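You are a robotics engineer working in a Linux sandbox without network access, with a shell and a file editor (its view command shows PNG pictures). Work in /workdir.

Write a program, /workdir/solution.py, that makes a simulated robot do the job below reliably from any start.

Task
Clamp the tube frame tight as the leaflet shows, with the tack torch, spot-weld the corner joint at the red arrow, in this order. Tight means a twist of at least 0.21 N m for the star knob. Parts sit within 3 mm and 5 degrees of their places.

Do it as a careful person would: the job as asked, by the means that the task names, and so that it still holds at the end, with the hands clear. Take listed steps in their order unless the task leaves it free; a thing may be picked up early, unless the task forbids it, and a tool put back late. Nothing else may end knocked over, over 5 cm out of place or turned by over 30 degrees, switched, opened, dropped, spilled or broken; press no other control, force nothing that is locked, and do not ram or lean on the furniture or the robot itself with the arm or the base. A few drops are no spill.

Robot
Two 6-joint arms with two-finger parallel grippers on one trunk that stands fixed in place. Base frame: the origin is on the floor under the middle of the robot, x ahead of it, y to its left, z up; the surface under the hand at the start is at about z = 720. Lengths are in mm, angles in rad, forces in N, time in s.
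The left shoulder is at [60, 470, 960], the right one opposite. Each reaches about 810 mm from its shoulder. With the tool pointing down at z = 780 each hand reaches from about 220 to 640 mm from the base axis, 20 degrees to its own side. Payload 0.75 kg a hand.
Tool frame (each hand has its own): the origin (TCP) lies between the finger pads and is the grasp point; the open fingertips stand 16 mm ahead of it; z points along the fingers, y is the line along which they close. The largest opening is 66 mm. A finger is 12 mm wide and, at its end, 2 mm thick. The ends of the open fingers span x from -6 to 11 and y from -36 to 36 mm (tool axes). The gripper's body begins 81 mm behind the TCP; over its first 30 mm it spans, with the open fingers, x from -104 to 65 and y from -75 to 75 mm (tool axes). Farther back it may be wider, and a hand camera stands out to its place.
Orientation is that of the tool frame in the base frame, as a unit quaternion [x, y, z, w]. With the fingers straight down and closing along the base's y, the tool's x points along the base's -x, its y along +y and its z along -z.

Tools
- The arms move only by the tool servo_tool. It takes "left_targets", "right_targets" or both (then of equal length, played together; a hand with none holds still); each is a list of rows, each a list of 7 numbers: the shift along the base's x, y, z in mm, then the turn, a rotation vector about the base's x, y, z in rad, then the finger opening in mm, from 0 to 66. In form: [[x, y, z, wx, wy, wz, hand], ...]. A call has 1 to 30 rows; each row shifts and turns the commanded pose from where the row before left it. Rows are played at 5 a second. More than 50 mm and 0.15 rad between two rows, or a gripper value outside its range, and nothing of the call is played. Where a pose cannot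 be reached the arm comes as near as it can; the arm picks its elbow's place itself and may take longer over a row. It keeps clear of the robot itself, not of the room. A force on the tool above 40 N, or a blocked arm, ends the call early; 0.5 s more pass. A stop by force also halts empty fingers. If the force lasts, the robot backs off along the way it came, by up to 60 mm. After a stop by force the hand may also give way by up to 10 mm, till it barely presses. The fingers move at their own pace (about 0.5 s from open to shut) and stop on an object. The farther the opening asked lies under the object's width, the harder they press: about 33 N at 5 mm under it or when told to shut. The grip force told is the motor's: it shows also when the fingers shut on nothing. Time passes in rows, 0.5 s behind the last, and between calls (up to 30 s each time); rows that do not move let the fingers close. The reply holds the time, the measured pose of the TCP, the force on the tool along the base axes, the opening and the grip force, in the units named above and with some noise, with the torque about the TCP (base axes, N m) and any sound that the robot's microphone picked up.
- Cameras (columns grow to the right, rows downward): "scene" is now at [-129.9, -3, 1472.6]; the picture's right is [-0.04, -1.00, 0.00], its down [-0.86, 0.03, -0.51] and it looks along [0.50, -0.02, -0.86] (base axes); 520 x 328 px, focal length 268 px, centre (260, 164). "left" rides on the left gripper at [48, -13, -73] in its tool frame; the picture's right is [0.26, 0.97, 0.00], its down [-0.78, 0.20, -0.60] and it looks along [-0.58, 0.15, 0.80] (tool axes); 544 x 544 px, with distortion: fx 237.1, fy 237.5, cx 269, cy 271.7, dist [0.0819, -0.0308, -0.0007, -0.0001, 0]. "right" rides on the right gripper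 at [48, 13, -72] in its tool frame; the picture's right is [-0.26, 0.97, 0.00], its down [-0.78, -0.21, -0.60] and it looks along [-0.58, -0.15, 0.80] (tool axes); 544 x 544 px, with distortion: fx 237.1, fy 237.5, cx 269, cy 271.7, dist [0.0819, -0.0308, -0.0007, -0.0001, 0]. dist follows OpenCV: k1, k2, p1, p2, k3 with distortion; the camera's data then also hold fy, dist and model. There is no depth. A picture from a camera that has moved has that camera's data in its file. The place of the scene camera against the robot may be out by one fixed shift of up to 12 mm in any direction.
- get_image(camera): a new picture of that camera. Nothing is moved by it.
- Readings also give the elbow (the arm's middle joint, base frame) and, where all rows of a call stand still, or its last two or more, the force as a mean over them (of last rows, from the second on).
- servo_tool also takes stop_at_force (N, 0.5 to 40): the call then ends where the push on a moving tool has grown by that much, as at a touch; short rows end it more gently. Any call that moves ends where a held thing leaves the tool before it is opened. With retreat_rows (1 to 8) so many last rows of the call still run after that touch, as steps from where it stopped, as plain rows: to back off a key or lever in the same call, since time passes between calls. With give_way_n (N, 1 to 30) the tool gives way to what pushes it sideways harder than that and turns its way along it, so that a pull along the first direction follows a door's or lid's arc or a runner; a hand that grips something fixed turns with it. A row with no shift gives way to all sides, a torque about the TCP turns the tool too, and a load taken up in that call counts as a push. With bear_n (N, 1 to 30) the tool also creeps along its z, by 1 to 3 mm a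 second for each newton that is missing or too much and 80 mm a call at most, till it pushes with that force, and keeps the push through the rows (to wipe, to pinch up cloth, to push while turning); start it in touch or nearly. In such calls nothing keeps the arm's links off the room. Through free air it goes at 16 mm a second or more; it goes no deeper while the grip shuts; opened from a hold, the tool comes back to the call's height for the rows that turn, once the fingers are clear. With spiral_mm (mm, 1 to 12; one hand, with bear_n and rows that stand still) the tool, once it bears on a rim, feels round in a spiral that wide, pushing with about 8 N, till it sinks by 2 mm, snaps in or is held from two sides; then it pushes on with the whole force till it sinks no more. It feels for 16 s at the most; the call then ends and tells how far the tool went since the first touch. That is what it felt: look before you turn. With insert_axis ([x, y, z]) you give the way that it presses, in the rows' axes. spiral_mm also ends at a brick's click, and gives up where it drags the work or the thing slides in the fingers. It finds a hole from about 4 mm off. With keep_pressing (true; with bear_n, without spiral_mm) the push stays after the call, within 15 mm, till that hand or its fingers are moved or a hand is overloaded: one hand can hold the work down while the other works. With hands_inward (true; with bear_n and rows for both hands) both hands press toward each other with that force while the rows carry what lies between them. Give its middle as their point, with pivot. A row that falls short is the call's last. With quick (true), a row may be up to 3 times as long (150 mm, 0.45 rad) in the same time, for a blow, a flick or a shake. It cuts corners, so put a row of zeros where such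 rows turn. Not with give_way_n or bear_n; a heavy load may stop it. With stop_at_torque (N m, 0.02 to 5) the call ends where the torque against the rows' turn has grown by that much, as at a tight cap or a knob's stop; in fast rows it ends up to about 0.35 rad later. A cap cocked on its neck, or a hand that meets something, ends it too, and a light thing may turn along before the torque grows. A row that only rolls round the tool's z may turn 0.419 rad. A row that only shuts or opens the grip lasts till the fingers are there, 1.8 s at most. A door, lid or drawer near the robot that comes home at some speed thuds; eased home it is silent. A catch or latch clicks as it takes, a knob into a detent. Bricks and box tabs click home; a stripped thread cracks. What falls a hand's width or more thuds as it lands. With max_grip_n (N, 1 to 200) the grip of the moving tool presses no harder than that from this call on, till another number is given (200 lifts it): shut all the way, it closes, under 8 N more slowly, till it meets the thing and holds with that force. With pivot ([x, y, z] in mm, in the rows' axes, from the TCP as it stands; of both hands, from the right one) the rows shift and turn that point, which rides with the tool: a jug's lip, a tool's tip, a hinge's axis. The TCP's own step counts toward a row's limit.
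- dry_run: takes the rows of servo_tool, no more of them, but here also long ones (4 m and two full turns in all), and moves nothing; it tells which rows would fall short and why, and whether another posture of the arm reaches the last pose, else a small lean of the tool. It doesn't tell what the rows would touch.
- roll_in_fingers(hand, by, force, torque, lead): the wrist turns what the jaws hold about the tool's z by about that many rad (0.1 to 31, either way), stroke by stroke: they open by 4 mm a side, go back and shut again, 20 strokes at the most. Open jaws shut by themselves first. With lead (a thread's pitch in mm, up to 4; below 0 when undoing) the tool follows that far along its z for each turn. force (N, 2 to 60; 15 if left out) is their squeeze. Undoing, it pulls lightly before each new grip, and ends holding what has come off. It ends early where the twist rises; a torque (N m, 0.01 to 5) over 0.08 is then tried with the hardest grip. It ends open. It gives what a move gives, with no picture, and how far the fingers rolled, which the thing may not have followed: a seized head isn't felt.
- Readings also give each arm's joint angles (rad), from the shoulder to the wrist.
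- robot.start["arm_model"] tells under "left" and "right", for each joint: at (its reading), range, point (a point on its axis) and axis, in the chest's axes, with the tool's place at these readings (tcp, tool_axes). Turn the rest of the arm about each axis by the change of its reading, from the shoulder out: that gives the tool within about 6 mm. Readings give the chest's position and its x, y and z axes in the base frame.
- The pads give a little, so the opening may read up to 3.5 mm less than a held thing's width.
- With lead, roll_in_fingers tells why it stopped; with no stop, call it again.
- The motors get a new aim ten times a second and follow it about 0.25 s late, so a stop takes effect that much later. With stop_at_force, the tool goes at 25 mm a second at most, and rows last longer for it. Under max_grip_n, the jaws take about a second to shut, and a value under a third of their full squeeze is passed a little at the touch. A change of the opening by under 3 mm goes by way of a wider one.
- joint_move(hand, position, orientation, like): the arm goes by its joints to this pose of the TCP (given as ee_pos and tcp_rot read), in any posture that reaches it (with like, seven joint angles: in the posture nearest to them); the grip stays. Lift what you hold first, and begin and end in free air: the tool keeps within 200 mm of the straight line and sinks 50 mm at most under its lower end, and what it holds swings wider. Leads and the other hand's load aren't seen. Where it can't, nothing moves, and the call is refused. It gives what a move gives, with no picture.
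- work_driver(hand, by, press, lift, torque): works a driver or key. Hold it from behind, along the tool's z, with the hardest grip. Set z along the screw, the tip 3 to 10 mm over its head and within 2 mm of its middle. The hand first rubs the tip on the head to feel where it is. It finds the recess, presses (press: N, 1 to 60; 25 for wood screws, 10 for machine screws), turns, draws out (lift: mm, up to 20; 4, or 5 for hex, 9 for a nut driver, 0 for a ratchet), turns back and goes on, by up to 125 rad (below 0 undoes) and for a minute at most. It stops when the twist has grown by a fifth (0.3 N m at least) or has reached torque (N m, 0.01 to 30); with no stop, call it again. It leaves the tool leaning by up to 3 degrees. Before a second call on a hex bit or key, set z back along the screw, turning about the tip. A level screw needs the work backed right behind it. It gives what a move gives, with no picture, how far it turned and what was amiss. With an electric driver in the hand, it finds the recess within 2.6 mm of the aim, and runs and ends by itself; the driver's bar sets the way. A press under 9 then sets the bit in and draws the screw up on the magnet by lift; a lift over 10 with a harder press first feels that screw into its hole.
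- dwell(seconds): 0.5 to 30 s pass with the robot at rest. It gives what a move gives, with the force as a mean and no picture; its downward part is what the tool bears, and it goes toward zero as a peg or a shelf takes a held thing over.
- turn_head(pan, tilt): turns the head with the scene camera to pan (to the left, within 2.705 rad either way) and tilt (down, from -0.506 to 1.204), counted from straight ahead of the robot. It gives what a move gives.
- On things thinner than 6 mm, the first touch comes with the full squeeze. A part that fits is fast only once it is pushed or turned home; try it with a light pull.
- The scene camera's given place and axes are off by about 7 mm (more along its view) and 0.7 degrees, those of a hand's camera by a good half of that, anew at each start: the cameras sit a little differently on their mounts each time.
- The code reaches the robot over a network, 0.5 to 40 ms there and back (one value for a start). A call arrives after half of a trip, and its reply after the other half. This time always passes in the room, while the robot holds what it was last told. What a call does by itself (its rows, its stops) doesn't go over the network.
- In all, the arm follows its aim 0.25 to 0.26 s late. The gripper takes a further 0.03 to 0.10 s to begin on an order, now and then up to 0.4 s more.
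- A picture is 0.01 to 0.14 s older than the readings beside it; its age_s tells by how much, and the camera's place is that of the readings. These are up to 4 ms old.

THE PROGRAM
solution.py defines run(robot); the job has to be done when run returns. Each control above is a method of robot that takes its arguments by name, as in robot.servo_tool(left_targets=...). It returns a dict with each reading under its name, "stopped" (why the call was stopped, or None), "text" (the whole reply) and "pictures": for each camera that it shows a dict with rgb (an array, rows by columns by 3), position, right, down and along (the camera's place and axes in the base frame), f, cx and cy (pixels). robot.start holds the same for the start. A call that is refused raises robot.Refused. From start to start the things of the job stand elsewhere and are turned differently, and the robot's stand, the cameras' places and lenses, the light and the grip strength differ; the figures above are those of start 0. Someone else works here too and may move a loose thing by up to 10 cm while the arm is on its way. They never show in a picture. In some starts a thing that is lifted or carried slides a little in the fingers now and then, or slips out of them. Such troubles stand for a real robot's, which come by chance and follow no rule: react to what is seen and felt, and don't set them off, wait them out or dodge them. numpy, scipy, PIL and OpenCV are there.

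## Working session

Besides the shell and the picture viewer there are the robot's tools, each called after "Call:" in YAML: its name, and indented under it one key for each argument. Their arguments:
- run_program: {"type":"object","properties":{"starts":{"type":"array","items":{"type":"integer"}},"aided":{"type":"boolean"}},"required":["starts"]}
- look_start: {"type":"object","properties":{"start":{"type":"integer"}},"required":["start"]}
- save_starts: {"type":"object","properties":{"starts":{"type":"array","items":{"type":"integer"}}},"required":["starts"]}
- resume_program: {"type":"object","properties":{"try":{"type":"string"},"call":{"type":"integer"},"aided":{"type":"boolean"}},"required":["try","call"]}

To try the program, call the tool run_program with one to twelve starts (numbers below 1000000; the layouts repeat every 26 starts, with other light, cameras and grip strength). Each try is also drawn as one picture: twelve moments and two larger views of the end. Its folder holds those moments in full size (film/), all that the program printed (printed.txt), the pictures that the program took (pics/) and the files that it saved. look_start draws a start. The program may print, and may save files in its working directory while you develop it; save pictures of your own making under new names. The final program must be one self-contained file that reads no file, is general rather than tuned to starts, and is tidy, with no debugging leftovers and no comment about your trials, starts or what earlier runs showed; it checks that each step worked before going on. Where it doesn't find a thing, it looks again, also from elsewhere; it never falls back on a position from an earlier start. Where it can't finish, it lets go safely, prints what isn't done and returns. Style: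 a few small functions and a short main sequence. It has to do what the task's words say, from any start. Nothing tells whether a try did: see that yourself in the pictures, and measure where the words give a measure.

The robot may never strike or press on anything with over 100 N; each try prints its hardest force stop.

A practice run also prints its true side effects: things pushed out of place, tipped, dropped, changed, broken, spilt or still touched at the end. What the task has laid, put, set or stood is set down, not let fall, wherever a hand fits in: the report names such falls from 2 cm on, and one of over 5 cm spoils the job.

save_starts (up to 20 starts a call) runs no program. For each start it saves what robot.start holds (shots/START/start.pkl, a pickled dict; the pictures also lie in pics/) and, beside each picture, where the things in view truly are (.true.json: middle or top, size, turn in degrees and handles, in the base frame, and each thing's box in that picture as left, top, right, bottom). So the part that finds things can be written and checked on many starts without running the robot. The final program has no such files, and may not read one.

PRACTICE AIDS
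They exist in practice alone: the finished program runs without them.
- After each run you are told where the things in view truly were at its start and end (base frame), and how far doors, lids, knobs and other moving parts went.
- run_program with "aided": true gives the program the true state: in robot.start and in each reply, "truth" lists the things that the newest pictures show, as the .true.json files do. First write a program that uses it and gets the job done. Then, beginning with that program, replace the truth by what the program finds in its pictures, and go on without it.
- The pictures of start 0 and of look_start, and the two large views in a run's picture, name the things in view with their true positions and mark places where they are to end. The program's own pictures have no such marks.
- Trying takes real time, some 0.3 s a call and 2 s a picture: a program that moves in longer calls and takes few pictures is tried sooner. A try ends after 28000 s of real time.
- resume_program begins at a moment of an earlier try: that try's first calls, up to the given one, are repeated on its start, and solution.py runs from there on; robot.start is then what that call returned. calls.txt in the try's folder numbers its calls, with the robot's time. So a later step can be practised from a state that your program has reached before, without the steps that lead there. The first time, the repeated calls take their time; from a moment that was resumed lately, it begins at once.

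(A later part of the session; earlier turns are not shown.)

```bash
cd /workdir && wc -l src/*.py && cat src/a_geometry.py src/d_arm.py
```

```text
  105 src/a_geometry.py
  212 src/b_vision.py
  202 src/c_parts.py
  248 src/d_arm.py
  150 src/e_plan.py
  278 src/f_cell.py
   84 src/g_fit.py
   24 src/z_main.py
 1303 total
"""Builds the tube frame in its jig, clamps it and tacks the marked corner.

Lengths are in mm. The world frame is the jig's: its origin is the middle of the
plate's top, x points away from the robot, y to the left and z up. Each arm is
calibrated against the jig's blue blocks through its own hand camera.
"""
import itertools

import cv2
import numpy as np
from scipy.optimize import least_squares
from scipy.spatial.transform import Rotation

BENCH_HEIGHT, TABLE = 720.0, -12.0
DEG = np.pi / 180
DOWN = np.diag([-1.0, 1.0, -1.0, 1.0])


def log(*a):  #DBG
    print(CELL.robot.stamp() if CELL else "", *a, file=LOG, flush=True)  #DBG
CELL, LOG = None, None  #DBG
np.set_printoptions(precision=2, suppress=True, linewidth=200)  #DBG
class Failed(Exception):
    """A step that could not be done."""


    """Something is not as expected: look, and try the step again."""


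# ---------------------------------------------------------------- poses

def shift(x=0.0, y=0.0, z=0.0):
    pose = np.eye(4)
    pose[:3, 3] = x, y, z
    return pose


def twist(v):
    """Pose of a shift v[:3] and a rotation vector v[3:]; also of a stack of them."""
    v = np.array(v, float)
    pose = np.zeros(v.shape[:-1] + (4, 4))
    pose[..., :3, :3] = Rotation.from_rotvec(v[..., 3:]).as_matrix()
    pose[..., :3, 3] = v[..., :3]
    pose[..., 3, 3] = 1
    return pose


def untwist(pose):
    return np.r_[pose[:3, 3], Rotation.from_matrix(pose[:3, :3]).as_rotvec()]


def turn(axis, angle):
    pose, i, j = np.eye(4), (axis + 1) % 3, (axis + 2) % 3
    pose[i, i] = pose[j, j] = np.cos(angle)
    pose[j, i], pose[i, j] = np.sin(angle), -np.sin(angle)
    return pose


def rx(angle):
    return turn(0, angle)


def ry(angle):
    return turn(1, angle)


def rz(angle):
    return turn(2, angle)


def flat(x, y, z, yaw=0.0):
    return shift(x, y, z) @ rz(yaw)


def frame(origin, *axes):
    pose = shift(*origin)
    pose[:3, :3] = Rotation.from_matrix(np.array(axes).T).as_matrix()
    return pose


def apply(pose, points):
    """Points carried by a pose; a stack of poses gives a stack of point sets."""
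    moved = np.asarray(points, float) @ np.swapaxes(pose[..., :3, :3], -1, -2)
    return moved + (pose[:3, 3] if pose.ndim == 2 else pose[:, None, :3, 3])


def yaw_of(pose):
    return np.arctan2(pose[1, 0], pose[0, 0])


def wrap(angle, period=2 * np.pi):
    return (angle + period / 2) % period - period / 2


def circle(count):
    angles = np.arange(count) * 2 * np.pi / count
    return np.stack([np.cos(angles), np.sin(angles)], 1)


def grid(*axes):
    return np.stack(np.meshgrid(*axes, indexing="ij"), -1).reshape(-1, len(axes)).astype(float)


inv, norm = np.linalg.inv, np.linalg.norm


# ---------------------------------------------------------------- arms

UPPER_ARM, BEND, FOREARM, HAND = 305.85, 0.196, 300.0, 199.8
REACH, SHOULDER_END, OPEN = 598.0, 1.215, 66.0
STIFFNESS = np.array([1, 6, 5, 0.6, 1, 0.3])
CALIBRATION_PRIOR = np.array([15] * 3 + [0.02] * 3 + [0.04] * 6 + [4] * 3 + [0.007] * 3)
FINGERTIP = shift(2, 0, 16)
FINGER = np.array([(16, -4, 8, 0, 2), (-35, -27, 30, 3, 23), (-55, -27, 30, 5, 25), (-70, -22, 22, 7, 27)])
HAND_BODY = np.concatenate([box_points(half, spacing) + centre for centre, half, spacing in (
    ((0, 0, -86), (23, 76, 14), 12), ((53, 0, -81), (11, 22, 11), 8),
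    ((-86, 0, -116), (27, 23, 22), 12), ((0, 0, -165), (38, 38, 60), 25))])
FINGER_POINTS = np.array([(x, y, z) for z, x0, x1, y0, y1 in np.array(
    [np.interp(np.arange(-16, 71, 5), -FINGER[:, 0], column) for column in FINGER.T]).T
    for x in np.linspace(x0, x1, int((x1 - x0) / 7) + 2) for y in (y0, y1)])


def finger(side, width):
    """Points on one finger, in the tool's frame."""
    return (FINGER_POINTS + [0, width / 2, 0]) * [1, side, 1]


def hand_points(width):
    return np.concatenate([finger(-1, width), finger(1, width), HAND_BODY])


def wrist_of(pose):
    return pose[:3, 3] - HAND * pose[:3, 2]


def lead(q, way):
    """How far a joint's aim must lie beyond q, against its sag and against its friction on that way."""
    lever = np.sin(q[1] + BEND)
    friction, sag = np.array([1.8, 12.7 + 11 * lever, 7, 1.5, 4, 2.8]), np.array([0, 13.5 + 19 * lever, 9, 0, 0, 0])
    return (way * friction - sag) / 1000


def line(start, goal, pace):
    """Poses from after one pose straight up to another, `pace` mm apart at most."""
    way, spin = goal[:3, 3] - start[:3, 3], untwist(inv(start) @ goal)[3:]
    count = int(max(norm(way), 200 * norm(spin)) / pace) + 1
    return [shift(*u * way) @ start @ twist([0, 0, 0, *u * spin]) for u in np.arange(1, count + 1) / count]


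class Arm:
    """One arm. Its joints stick within a band about their aim, which every move makes up for;
    its true pose differs from the read one by a model that is fitted to views of the jig."""

    def __init__(self, robot, side):
        self.robot, self.side, self.sign = robot, side, -1 if side == "left" else 1
        self.shoulder = np.add(robot.start["arm_model"][side]["point"][1], robot.start["chest position"])
        self.base = self.fitted_base = self.rough_base = np.eye(4)
        self.offsets, self.views, self.push = np.zeros(6), [], 0
        self.mount = self.read_mount = self.nominal_mount()
        self.grip, self.load, self.hold, self.first_hold, self.parked = OPEN, None, None, None, False
        self.note(robot.start)
        self.anchor()

    def nominal_mount(self):
        right, along = np.array([-0.2564 * self.sign, 0.9666, 0]), np.array([-0.5769, -0.153 * self.sign, 0.8024])
        return frame((48.3, 13 * self.sign, -71.8), right, np.cross(along, right), along)

    def forward(self, q):
        """The tool's pose in the robot's frame as these joint readings tell it."""
        s = self.sign
        return (shift(*self.shoulder) @ rz(s * q[0]) @ ry(q[1] + BEND) @ shift(z=UPPER_ARM) @ ry(q[2] - BEND)
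                @ shift(z=FOREARM) @ rz(s * q[3]) @ ry(q[4]) @ rz(s * q[5]) @ shift(z=HAND))

    def backward(self, pose):
        w = wrist_of(pose) - self.shoulder
        fold = np.arccos(np.clip((w @ w - UPPER_ARM ** 2 - FOREARM ** 2) / (2 * UPPER_ARM * FOREARM), -1, 0.98))
        lean = np.arctan2(norm(w[:2]), w[2]) - np.arctan2(FOREARM * np.sin(fold), UPPER_ARM + FOREARM * np.cos(fold))
        heading = np.arctan2(w[1], w[0])
        m = ry(-lean - fold) @ rz(-heading) @ pose
        return np.array([self.sign * heading, lean - BEND, fold + BEND, self.sign * np.arctan2(m[1, 2], m[0, 2]),
                         np.arccos(np.clip(m[2, 2], -1, 1)), self.sign * np.arctan2(m[2, 1], -m[2, 0])])

    def pose_at(self, q):
        return self.base @ self.forward(q + self.offsets)

    def joints_for(self, pose):
        return self.backward(inv(self.base) @ pose) - self.offsets

    @property
    def pose(self):
        return self.pose_at(self.q)

    @property
    def root(self):
        return apply(self.base, self.shoulder)

    def spare_reach(self, pose):
        """By how many mm the arm could reach farther than this pose; below 0 if it cannot take it."""
        distance = norm(wrist_of(pose) - self.root)
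        if not 200 < distance < REACH + 4:
            return -1.0
        q = self.joints_for(pose)
        if abs(q[3]) > 1.5 or not 0.25 < q[4] < 2.1 or abs(q[5]) > 2.92:
            return -1.0
        return min(REACH - distance, REACH - norm(wrist_of(self.forward(q)) - self.shoulder), 450 * (SHOULDER_END - q[1]))

    def rest_pose(self):
        return self.base @ shift(*self.shoulder + [300, -60 * self.sign, -20]) @ DOWN

    def view_of(self, spot, ahead, aside, height, yaw, lean):
        """A pose near a spot, counted along the way from the shoulder to it, and drawn back into reach."""
        heading = flat(*spot, 0, np.arctan2(*(spot - self.root[:2])[::-1]))
        poses = [heading @ shift(ahead - back, aside, height) @ ry(-lean * DEG) @ rz(yaw * DEG) @ DOWN
                 for back in range(0, 400, 10)]
        return next((pose for pose in poses if self.spare_reach(pose) > 12), self.rest_pose())

    def way_over(self, start, goal, height):
        """Rows of joint values: straight up to that height, over by the joints, and straight down."""
        up, down = (shift(z=max(height - pose[2, 3], 0)) @ pose for pose in (start, goal))
        a, b = self.joints_for(up), self.joints_for(down)
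        count = int(max(norm(up[:3, 3] - down[:3, 3]) / 36, abs(b - a).max() / 0.13)) + 2
        shares = np.linspace(0, 1, count + 1)[1:]
        over = [a + (b - a) * (u + u * u * (3 - 2 * u)) / 2 for u in shares]
        rise, sink = ([self.joints_for(pose) for pose in line(*ends, 18)] for ends in ((start, up), (down, goal)))
        return rise + over + sink

    def note(self, reply):
        self.reply, self.width = reply, reply[self.side + "_grip_width"]
        read = shift(*reply[self.side + "_ee_pos"])
        read[:3, :3] = Rotation.from_quat(reply[self.side + "_tcp_rot"]).as_matrix()
        self.q = self.backward(read)
        self.twist = float(np.dot(reply[self.side + "_ft_torque"], read[:3, 2]))
        self.place_load()

    def place_load(self):
        if self.load:
            self.load.pose = self.pose @ self.hold

    def anchor(self, aim=None):
        """Starts afresh from where the arm is; the robot's own aim is known only if it is given."""
        self.aim, self.aim_known = self.forward(self.q) if aim is None else aim, aim is not None
        self.target, self.farthest, self.way, self.bias = self.q, self.q, np.zeros(6), np.zeros(6)

    def yielding(self, q):
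        """The change of the joints' aims that pushes straight down, for each mm that the tool would give."""
        drop = np.array([(self.forward(q) - self.forward(q + step))[2, 3] for step in np.eye(6) / 1000]) * 1000
        return drop / STIFFNESS / (drop @ (drop / STIFFNESS))

    def rows_to(self, q):
        joints = q + self.bias + lead(q, self.way) + self.push * self.yielding(q)
        joints[1:3] = min(joints[1], SHOULDER_END), max(joints[2], BEND + 0.15)
        aim = self.forward(joints)
        step = np.r_[aim[:3, 3] - self.aim[:3, 3], untwist(aim @ inv(self.aim))[3:]]
        count = int(max(norm(step[:3]) / 48, norm(step[3:]) / 0.145)) + 1
        self.aim, self.target = aim, q
        return [[*step / count, self.grip]] * count

    def send(self, rows, **options):
        """Plays rows. Gives True unless they were cut short."""
        for first in range(0, len(rows), 30):
            targets = [[float(v) for v in row] for row in rows[first:first + 30]]
            self.note(self.robot.servo_tool(**{self.side + "_targets": targets}, **options))
            cut = self.reply["stopped"] or "out of reach" in self.reply["text"]
            if cut:
                log("cut short", self.side, self.reply["stopped"], self.reply["text"].split("\n")[0])  #DBG
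                self.anchor()
            if self.load and self.width < 2 * self.load.half[1] - 9:
                part, self.load = self.load, None
                part.lost = True
                raise Again(f"the {part.kind} slipped out")
            if cut:
                return False
        return True

    def play(self, joints, free=True, **options):
        """Goes through rows of joint values. In free air, what is left of the error is learnt."""
        rows, self.parked = [], False
        for q in joints:
            turned = np.where(abs(q - self.farthest) > 0.0012, np.sign(q - self.farthest), self.way)
            self.farthest = np.where(turned * (q - self.farthest) > 0, q, self.farthest)
            shoulder_turned, self.way = turned[1] != self.way[1], turned
            if shoulder_turned:
                rows += self.rows_to(self.target)
            rows += self.rows_to(q)
        done = self.send(rows + [[0] * 6 + [self.grip]] * free, **options)
        if done and free:
            self.bias = np.clip(self.bias + 0.55 * (self.target - self.q), -0.06, 0.06)
        return done

    def go(self, *goals, pace=12.0, **options):
        """Moves in straight lines through world poses at `pace` mm a row."""
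        poses = [self.pose_at(self.target)]
        for goal in goals:
            poses += line(poses[-1], goal, pace)
        return self.play([self.joints_for(pose) for pose in poses[1:]], **options)

    def settle(self, goal, tolerance, tries=4):
        """Goes to a pose, again and again till the tool is within the tolerances along its own axes.
        Gives False if something holds it far off."""
        for attempt in range(tries):
            self.go(goal)
            error = abs(apply(inv(goal), self.pose[:3, 3]))
            if (error < tolerance).all() or attempt and error.max() > 6:
                break
        return error.max() < 6

    def relax(self):
        """Stops pushing, and stays where it is."""
        self.way, self.farthest = np.zeros(6), self.q
        self.send(self.rows_to(self.q))

    def set_grip(self, width, rows=4, **options):
        self.grip = float(np.clip(width, 0, OPEN))
        return self.send([[0] * 6 + [self.grip]] * rows, **options)

    def wait(self, seconds):
        self.note(self.robot.dwell(seconds=seconds))

    def jump(self, pose):
        """Moves by the robot's own planner, after which its aim is known."""
        q = self.joints_for(pose)
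        aim = self.forward(q + lead(q, 0))
        self.note(self.robot.joint_move(hand=self.side, position=aim[:3, 3].tolist(),
                                        orientation=Rotation.from_matrix(aim[:3, :3]).as_quat().tolist(),
                                        like=np.insert(q, 2, 0).tolist()))
        self.anchor(aim)

    def picture(self):
        pic = Picture(self.robot.get_image(camera=self.side)["pictures"][self.side])
        self.q = self.backward(pic.read @ inv(self.read_mount))
        pic.pose = self.pose @ self.mount
        for side in (-1, 1):
            points = apply(inv(self.mount), finger(side, self.width + 0.7))
            for near in (points[:len(points) // 2], points[len(points) // 3:]):
                hull = cv2.convexHull(pic.pixels(near[near[:, 2] > 5]).round().astype(np.int32))
                cv2.fillConvexPoly(pic.hidden, hull, 1.0)
        pic.hidden = cv2.dilate(pic.hidden, np.ones((3, 3)))
        return pic

    def calibrate(self, pic, spread):
        """Adds a view of the jig, and fits base, joint offsets and camera mount to all views."""
        def errors(y):
            x = y * CALIBRATION_PRIOR
            self.base, self.offsets = twist(x[:6]) @ self.rough_base, x[6:12]
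            self.mount = self.read_mount @ twist(x[12:])
            return np.concatenate([weight @ untwist(inv(pose) @ self.pose_at(q) @ self.mount)
                                   for q, pose, weight in self.views] + [y])

        noise = spread + np.diag([0.5] * 3 + [0.0018] * 3) ** 2
        self.views.append((self.q, pic.pose, np.linalg.cholesky(inv(noise)).T))
        errors(least_squares(errors, np.zeros(18), loss="soft_l1", f_scale=2.0).x)
        self.fitted_base = self.base
```

```bash
cd /workdir && cat src/f_cell.py src/g_fit.py src/z_main.py
```

```text
# ---------------------------------------------------------------- the work cell

SCENE_ERROR = np.array([10, 10, 10, 0.012, 0.012, 0.012])
UNCALIBRATED = np.array([15, 15, 15, 0.06, 0.06, 0.06])
CALIBRATED = np.array([1.5, 1.5, 1.5, 0.005, 0.005, 0.005])
JIG_VIEWS = ((-170, 0, 200, 0, 0), (-110, 70, 110, -25, -10), (-110, -70, 110, 25, -10), (-60, 0, 80, 0, 20),
             (-40, -50, 90, 70, 15), (0, 0, 120, 130, 25), (20, 0, 90, 160, 25), (-130, 0, 75, 0, 0),
             (-40, 50, 90, -70, 15), (0, 0, 120, -130, 25))
SPOTS = list(np.array([(-90, -340), (-90, -500), (80, -310), (100, -520), (220, -400), (200, -220), (-165, -170),
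                       (-165, 0), (0, -110), (0, 90), (180, -50), (-110, 270), (100, 270), (-110, 450), (100, 450)]))


class Cell:
    """The bench as the robot knows it."""

    def __init__(self, robot):
        self.robot, self.parts = robot, []
        self.arms = self.left, self.right = [Arm(robot, side) for side in ("left", "right")]
        self.fixed, self.torch, self.base = [], TORCH, np.eye(4)

    def obstacles(self, without=None):
        return self.fixed + self.torch + [part.box for part in self.parts if part is not without]

    def covers(self, without=None):
        """What can hide other things from a camera."""
        return STUDS + self.torch + [part.box for part in self.parts if part is not without]

    def supports(self):
        return JIG + [part.box for part in self.parts if part.placed]

    def scene_picture(self):
        pic = Picture(self.robot.get_image(camera="scene")["pictures"]["scene"])
        pic.pose = self.base @ pic.read
        return pic

    def find_jig(self):
        for arm in self.arms:
            arm.jump(arm.rest_pose())
            arm.parked = True
        self.base = shift(z=TABLE - BENCH_HEIGHT)
        for pan, tilt in ((None, None), (0, 1.0), (0.3, 0.9), (-0.3, 0.9)):
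            if pan is not None:
                self.robot.turn_head(pan=pan, tilt=tilt)
            pic = self.scene_picture()
            if match_blocks(pic, SCENE_ERROR) and track_jig(pic, SCENE_ERROR, reaches=(3, 2, 1.5)) is not None:
                break
        else:
            raise Failed("the jig is not to be seen")
        self.base = pic.pose @ inv(pic.read)
        for arm in self.arms:
            arm.base = arm.fitted_base = arm.rough_base = self.base
        trunk = [span(-300, 195, -620, 620, 0, 835), span(-60, 165, 365, 575, 0, 1000), span(-60, 165, -575, -365, 0, 1000)]
        self.fixed = GROUND + STUDS + SURROUNDINGS + STAND + [(self.base @ pose, half) for pose, half in trunk]

    def calibrate(self, arm):
        self.make_room(arm)
        for view in JIG_VIEWS:
            self.travel(arm, arm.view_of((0, 0), *view))
            pic = arm.picture()
            if arm.views or match_blocks(pic, UNCALIBRATED):
                spread = track_jig(pic, UNCALIBRATED)
                log("calib", arm.side, getattr(pic, "info", None), (pic.pose - arm.pose @ arm.mount)[:3, 3])  #DBG
                if spread is not None:
                    arm.calibrate(pic, spread)
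        log("calibrated", arm.offsets * 1000, untwist(inv(arm.read_mount) @ arm.mount) * [1, 1, 1, 1000, 1000, 1000])  #DBG
        if len(arm.views) < 6:
            raise Failed(f"the {arm.side} camera does not see the jig well enough")

    def look(self, arm):
        """A picture from the hand. Where it shows the jig, it corrects the arm's pose."""
        base, arm.base = arm.base, arm.fitted_base
        pic = arm.picture()
        if track_jig(pic, CALIBRATED, self.covers(), (6, 3, 1.5)) is None:
            pic.pose = base @ inv(arm.base) @ pic.pose
        arm.base = pic.pose @ inv(arm.pose @ arm.mount) @ arm.base
        arm.place_load()
        self.robot.note(kind="look", side=arm.side, cam=pic.pose, tool=arm.pose, width=arm.width, mount=arm.mount, parts=[(p.kind, p.pose) for p in self.parts], load=self.parts.index(arm.load) if arm.load in self.parts else None, info=getattr(pic, "info", None))  #DBG
        return pic

    def travel(self, arm, goal, grip=None):
        """Moves to a pose over whatever is in the way, no higher than needed."""
        boxes, points = self.obstacles(arm.load), hand_points(max(arm.width, grip or 0))[::2]
        if arm.load:
            points = np.r_[points, apply(arm.hold, arm.load.points)]
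        start, ways = arm.pose_at(arm.target), []
        wanted = min(18, *(clearance(apply(pose, points), boxes) - 2 for pose in (start, goal)))
        for height in np.arange(min(start[2, 3], goal[2, 3]), 300, 15):
            joints = arm.way_over(start, goal, height)
            ways.append((min(clearance(apply(arm.pose_at(q), points), boxes) for q in joints), -height, joints))
            if ways[-1][0] >= wanted:
                break
        room, height, joints = max(ways, key=lambda way: (way[0] // 2, way[1])) if ways[-1][0] < wanted else ways[-1]
        if room < wanted: log("tight travel", room, wanted, height)  #DBG
        arm.grip = arm.grip if grip is None else grip
        if not arm.play(joints):
            raise Again("the arm was stopped on its way")
        if not arm.aim_known:
            arm.jump(goal)

    def park(self, arm):
        if not arm.parked:
            arm.base = arm.fitted_base
            self.travel(arm, arm.rest_pose(), OPEN)
            arm.parked = True

    def make_room(self, arm):
        self.park(self.right if arm is self.left else self.left)

    def survey(self):
        """Finds the parts that lie on the table or got lost anew."""
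        for arm in self.arms:
            self.park(arm)
        lost = [part.pose[:2, 3] for part in self.parts if part.lost and part.kind == "star knob"]
        self.parts = [part for part in self.parts if not part.lost and (not part.on_table or part.kind == "star knob")]
        found = find_bars(self.scene_picture(), self.parts, self.supports())
        for part in sorted(found, key=lambda part: -part.score):
            if self.missing(part.kind):
                self.parts.append(part)
        log("survey", [(p.kind[:3], *map(round, p.pose[:3, 3]), round(yaw_of(p.pose) / DEG), round(float(p.score), 1)) for p in found])  #DBG
        if self.right.views:
            self.seek_knobs(lost + sorted(SPOTS, key=lambda spot: min([norm(spot - at) for at in lost] or [0])))

    def view(self, spot):
        """A hand's picture of a spot on the bench."""
        arm = self.right if spot[1] < 100 else self.left
        self.make_room(arm)
        poses = [arm.view_of(spot, ahead, 0, 135, 0, 0) for ahead in range(-45, -300, -40)]
        self.travel(arm, next(pose for pose in [*poses, arm.rest_pose()] if self.free(arm, pose)), OPEN)
        return self.look(arm)

    def free(self, arm, pose):
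        return arm.spare_reach(pose) >= 0 and clearance(apply(pose, hand_points(OPEN)), self.obstacles()) > 8

    def seek_knobs(self, spots):
        """Looks at the spots in turn till both knobs are known, and more closely at what may be one."""
        doubtful = []
        while spots and self.missing("star knob"):
            spot = spots.pop(0)
            for knob in find_knobs(self.view(spot), (*spot, TABLE + 20), 220, self.supports()):
                at = knob.pose[:2, 3]
                log("knob?", spot, at, knob.score, self.robot.truth(knob))  #DBG
                if any(norm(at - part.pose[:2, 3]) < 28 for part in self.parts if part.kind == "star knob"):
                    continue
                if knob.score > 14 and self.missing("star knob"):
                    self.parts.append(knob)
                elif all(norm(at - other) > 28 for other in doubtful):
                    doubtful.append(at)
                    spots.insert(0, at)

    def missing(self, kind):
        return COUNTS[kind] - sum(part.kind == kind for part in self.parts)

    def views(self, arm, stop, count):
        """Pictures of what lies at a stop, from above it; two are taken from both sides."""
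        axis, pics = (stop.tool @ arm.mount)[:3, 2], []
        for aside in (0,) if count == 1 else (-35, 35, -70, 70, 0):
            for back in (-60 * axis + [0, 0, 45], -30 * axis + [0, 0, 60], [0, 0, 80], [0, 0, 30] + stop.away):
                pose = shift(*back) @ stop.tool @ shift(y=aside)
                if len(pics) < count and self.free(arm, pose):
                    self.travel(arm, pose, OPEN)
                    pics.append(self.look(arm))
                    break
        if not pics:
            self.travel(arm, shift(*stop.away) @ stop.tool, stop.opening)
        return pics or [self.look(arm)]

    def refind(self, pics, part, along, aside):
        """Measures a lying part that may be so many mm off. Gives how it was moved."""
        before, uneven = part.pose, 4.0 if len(pics) > 1 else 0.01
        reach = max(along, aside) * pics[0].focal[0] / norm(part.pose[:3, 3] - pics[0].pose[:3, 3])
        sigma = np.array([along, aside, uneven, 1e-5, uneven / part.half[0], aside / 100])
        ends = "all" if part.on_table else "clear"
        score = fit_box(pics, part, sigma, (reach, reach / 2.5, 2), self.covers(part), ends)
        log("refind", part.kind, round(float(score), 2), getattr(part, "info", None), untwist(inv(before) @ part.pose) * [1, 1, 1, 57, 57, 57], self.robot.truth(part))  #DBG
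        if score < 0.5:
            part.pose, part.lost = before, True
            raise Again(f"the {part.kind} is not where it was")
        return part.pose @ inv(before)

    def watch(self, arm):
        """Measures how the held part sits in the fingers. At first it may sit askew, later it may slide."""
        pic, part, fresh = self.look(arm), arm.load, arm.first_hold is None
        before = arm.pose @ (arm.hold if fresh else arm.first_hold)
        usual = [1, 1, 0.3, 0.002, 0.01, 0.01] if fresh else [1, 0.03, 0.7, 0.001, 0.03, 0.0007]
        for sigma, reaches in ((usual, (7, 3, 1.5)), ([3, 0.3, 3, 0.002, 0.15, 0.003], (30, 14, 6, 3, 1.5))):
            part.pose = before
            score = fit_box([pic], part, np.array(sigma), reaches, self.covers(part), "clear")
            log("watch", round(float(score), 2), getattr(part, "info", None), untwist(inv(before) @ part.pose) * [1, 1, 1, 57, 57, 57], self.robot.truth(part))  #DBG
            if score >= 0.5:
                arm.hold = inv(arm.pose) @ part.pose
                arm.first_hold = arm.hold if fresh or sigma is not usual else arm.first_hold
                break
        arm.place_load()

    def take(self, leg, part):
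        """Picks a part up, after checking from close by that it still lies there."""
        arm, stop = leg.arm, leg.take
        self.make_room(arm)
        tool = self.refind(self.views(arm, stop, 1 if part.on_table else 2), part, 10, 10) @ stop.tool
        self.travel(arm, shift(*stop.away) @ tool, stop.opening)
        tool = self.refind([self.look(arm)], part, 1.2, 4) @ tool
        arm.settle(shift(*0.8 * stop.away) @ tool, (4, 1.5, 4))
        if not arm.settle(tool, (3, 1.5, 2)):
            arm.go(shift(*stop.away) @ tool)
            raise Again(f"the fingers did not get down to the {part.kind}")
        lying = inv(arm.pose) @ part.pose
        arm.set_grip(0, 1)
        log("gripped", arm.width, untwist(inv(tool) @ arm.pose)[:3], arm.reply[arm.side + "_gripper_force"])  #DBG
        if abs(arm.width - 2 * part.half[1] + 2) > 4.5:
            part.lost = True
            arm.set_grip(stop.opening, 1)
            arm.go(shift(*stop.away) @ tool)
            raise Again(f"the fingers missed the {part.kind}")
        arm.load, arm.hold, arm.first_hold = part, inv(leg.grasp), None
        arm.hold[[0, 2], 3] = lying[[0, 2], 3]
        arm.go(shift(*stop.away) @ tool, pace=8)
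        self.watch(arm)

    def steer(self, arm, pose, tolerance):
        """Lowers the held part to a pose, again and again till its ends are within the tolerances along its axes."""
        for attempt in range(8):
            arm.go(shift(z=7) @ pose @ inv(arm.hold), pose @ inv(arm.hold))
            if not attempt:
                self.watch(arm)
            error = arm.load.off(pose)
            log("steer", error.ravel())  #DBG
            if (abs(error) < np.array(tolerance) * (1 + attempt / 8)).all():
                return

    def release(self, arm, stop):
        arm.relax()
        part, arm.load = arm.load, None
        arm.set_grip(stop.opening, 1)
        arm.go(shift(*stop.away) @ arm.pose, pace=8)
        return part

    def set_down(self, leg):
        """Lays the held part on a rest."""
        arm, pose = leg.arm, leg.leave.tool @ inv(leg.grasp)
        self.travel(arm, shift(*leg.leave.away) @ pose @ inv(arm.hold))
        self.steer(arm, shift(z=10) @ pose, (3, 2, 5))
        arm.go(shift(z=-4) @ pose @ inv(arm.hold), pace=4, free=False)
        self.release(arm, leg.leave).pose = pose

    def choose(self, kind, goal):
        """A loose part of this kind, its next carry, and whether that ends at the goal."""
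        for arm in self.arms:
            arm.base = arm.fitted_base
        loose, plans = [part for part in self.parts if not part.placed], []
        for part in sorted(loose, key=lambda part: norm(part.pose[:2, 3] - goal[:2, 3]) - 20 * part.pose[2, 3]):
            if part.kind == kind and not any(plan[1].cost < 20 for plan in plans):
                rests = rests_for(part, self.supports(), STUDS + [other.box for other in loose if other is not part])
                plan = plan_leg(self.arms, part, goal, rests, self.obstacles(part))
                plans += [(part, *plan)] if plan else []
        if not plans:
            raise Again(f"no {kind} is within reach")
        return min(plans, key=lambda plan: plan[1].cost)

    def bring(self, kind, goal, fit):
        """Brings a part of this kind to its goal, where `fit` puts it in."""
        for _ in range(10):
            try:
                part, leg, last = self.choose(kind, goal)
                log("LEG", kind, goal[:2, 3], "from", part.pose[:3, 3].round(), leg.arm.side, "s", (leg.grasp @ FINGERTIP)[0, 3].round(), "lean", (np.arcsin(leg.grasp[0, 2]) / DEG).round(), "cost", np.array([leg.cost, leg.take.cost, leg.leave.cost]), last or (leg.leave.tool @ inv(leg.grasp))[:3, 3])  #DBG
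                self.take(leg, part)
                if not last:
                    self.set_down(leg)
                    continue
                fit(self, leg)
                part.pose, part.placed = goal, True
                return part
            except Again as trouble:
                print(f"Looking again: {trouble}.")
                log("AGAIN", trouble)  #DBG
                self.survey()
        raise Failed(f"a {kind} could not be put in its place")


# ---------------------------------------------------------------- fitting the tubes

def tipped(seat, part, end, along, height, slope):
    """The part's pose with one end that far along and above its seat, and the other end `slope` mm higher."""
    corner = shift(end * part.half[0], 0, -part.half[2])
    return seat @ shift(end * along, 0, height) @ corner @ ry(end * slope / (2 * part.half[0])) @ inv(corner)


def lower(cell, arm, seat, rim, tolerance, tries):
    """Aligns the held part just above what stands `rim` mm over its seat and lowers it past that.
    Where it lands on top, it is lifted and tried again, later also a little aside. Gives whether it got past."""
    for attempt in range(tries):
        aim = seat @ shift(*circle(7)[3 * attempt % 7] * max(attempt - 3, 0) / 6)
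        cell.steer(arm, shift(z=rim + 5) @ aim, tolerance)
        arm.go(shift(z=rim - 9) @ aim @ inv(arm.hold), pace=3, free=False)
        log("lowered", arm.load.off(seat).ravel())  #DBG
        if arm.load.off(seat)[:, 2].mean() < rim - 3.5:
            return True
    return False


def press_home(arm, seat):
    """Pushes the held part lightly till it is down."""
    for push in (2, 5, 8):
        arm.push = push
        arm.go(seat @ inv(arm.hold), pace=3, free=False)
        log("press", arm.load.off(seat).ravel())  #DBG
        if arm.load.off(seat)[:, 2].mean() < 1.2:
            break
    arm.push = 0


def insert_tube(cell, leg):
    """Dips one end between the neighbours, slides it up to one of them, and lowers the other end."""
    arm, seat = leg.arm, leg.leave.tool @ inv(leg.grasp)
    tube = arm.load
    rim = BLOCK_TOP if tube.kind == "long tube" else 20.0
    end = max((-1, 1), key=lambda end: min(arm.spare_reach(tipped(seat, tube, end, 0, rim, 10) @ leg.grasp), 25))
    for _ in range(4):
        cell.travel(arm, shift(z=rim + 20) @ seat @ shift(x=18) @ inv(arm.hold))
        cell.watch(arm)
        cell.steer(arm, tipped(seat, tube, end, -5, rim + 8, 10), (2.5, 1.5, 4.0))
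        steps = ((-5, rim - 8, 10), (3, rim - 8, 10), (2, rim - 9, 0), (0, -1, 0))
        arm.go(*(tipped(seat, tube, end, *step) @ inv(arm.hold) for step in steps), pace=3, free=False)
        press_home(arm, seat)
        cell.watch(arm)
        log("in?", tube.off(seat).ravel())  #DBG
        if (tube.off(seat)[:, 2] < 5).all():
            break
    check_seat(cell, leg, seat)


def check_seat(cell, leg, seat):
    """Lets go of the part, and looks whether it is in its seat."""
    part = cell.release(leg.arm, leg.leave)
    pics, guess = cell.views(leg.arm, leg.leave, 2), part.pose
    sigma = np.array([0.01, 1.5, 3, 1e-5, 3 / part.half[0], 1.5 / part.half[0]])
    for part.pose, reaches in ((seat, (6, 3, 1.5)), (guess, (16, 7, 3, 1.5))):
        score = fit_box(pics, part, sigma, reaches, cell.covers(part), "none")
        log("check", round(float(score), 2), getattr(part, "info", None), part.off(seat).ravel(), cell.robot.truth(part))  #DBG
        if score > 0.55:
            break
    part.lost = score < 0.4
    if part.lost or abs(part.off(seat)[:, 1]).max() > 2.2 or part.off(seat)[:, 2].max() > 3:
        raise Again(f"the {part.kind} is not in its seat")


def insert_bar(cell, leg):
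    """Lowers the bar's holes over both studs."""
    arm, seat = leg.arm, leg.leave.tool @ inv(leg.grasp)
    rim = STUD_TOP - 20
    cell.travel(arm, shift(z=rim + 15) @ seat @ inv(arm.hold))
    cell.watch(arm)
    for _ in range(3):
        lower(cell, arm, seat, rim, (1.2, 1.2, 3), 12)
        cell.watch(arm)
        if (arm.load.off(seat)[:, 2] < rim - 2).all():
            break
    else:
        raise Failed("the bar does not go over the studs")
    press_home(arm, seat)
    check_seat(cell, leg, seat)


# ---------------------------------------------------------------- the job

TUBE_SEATS = ([("long tube", flat(x, 0, 10, np.pi / 2)) for x in (-90, 90)]
              + [("cross tube", flat(0, y, 10)) for y in (-150, 150, -50, 50)]
              + [("short tube", flat(x, y, 10, np.pi / 2)) for y in (100, -100, 0) for x in (35, -35)])


def job(cell):
    cell.find_jig()
    cell.survey()
    for arm in cell.arms:
        cell.calibrate(arm)
    for kind, seat in TUBE_SEATS:
        cell.bring(kind, seat, insert_tube)
        cell.robot.checkpoint(cell)  #DBG
    for arm in cell.arms:
        cell.park(arm)


def run(robot):
    import sys; sys.path.insert(0, "/workdir"); import dbg; return dbg.run(robot, globals())  #DBG
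    job(Cell(robot))
```

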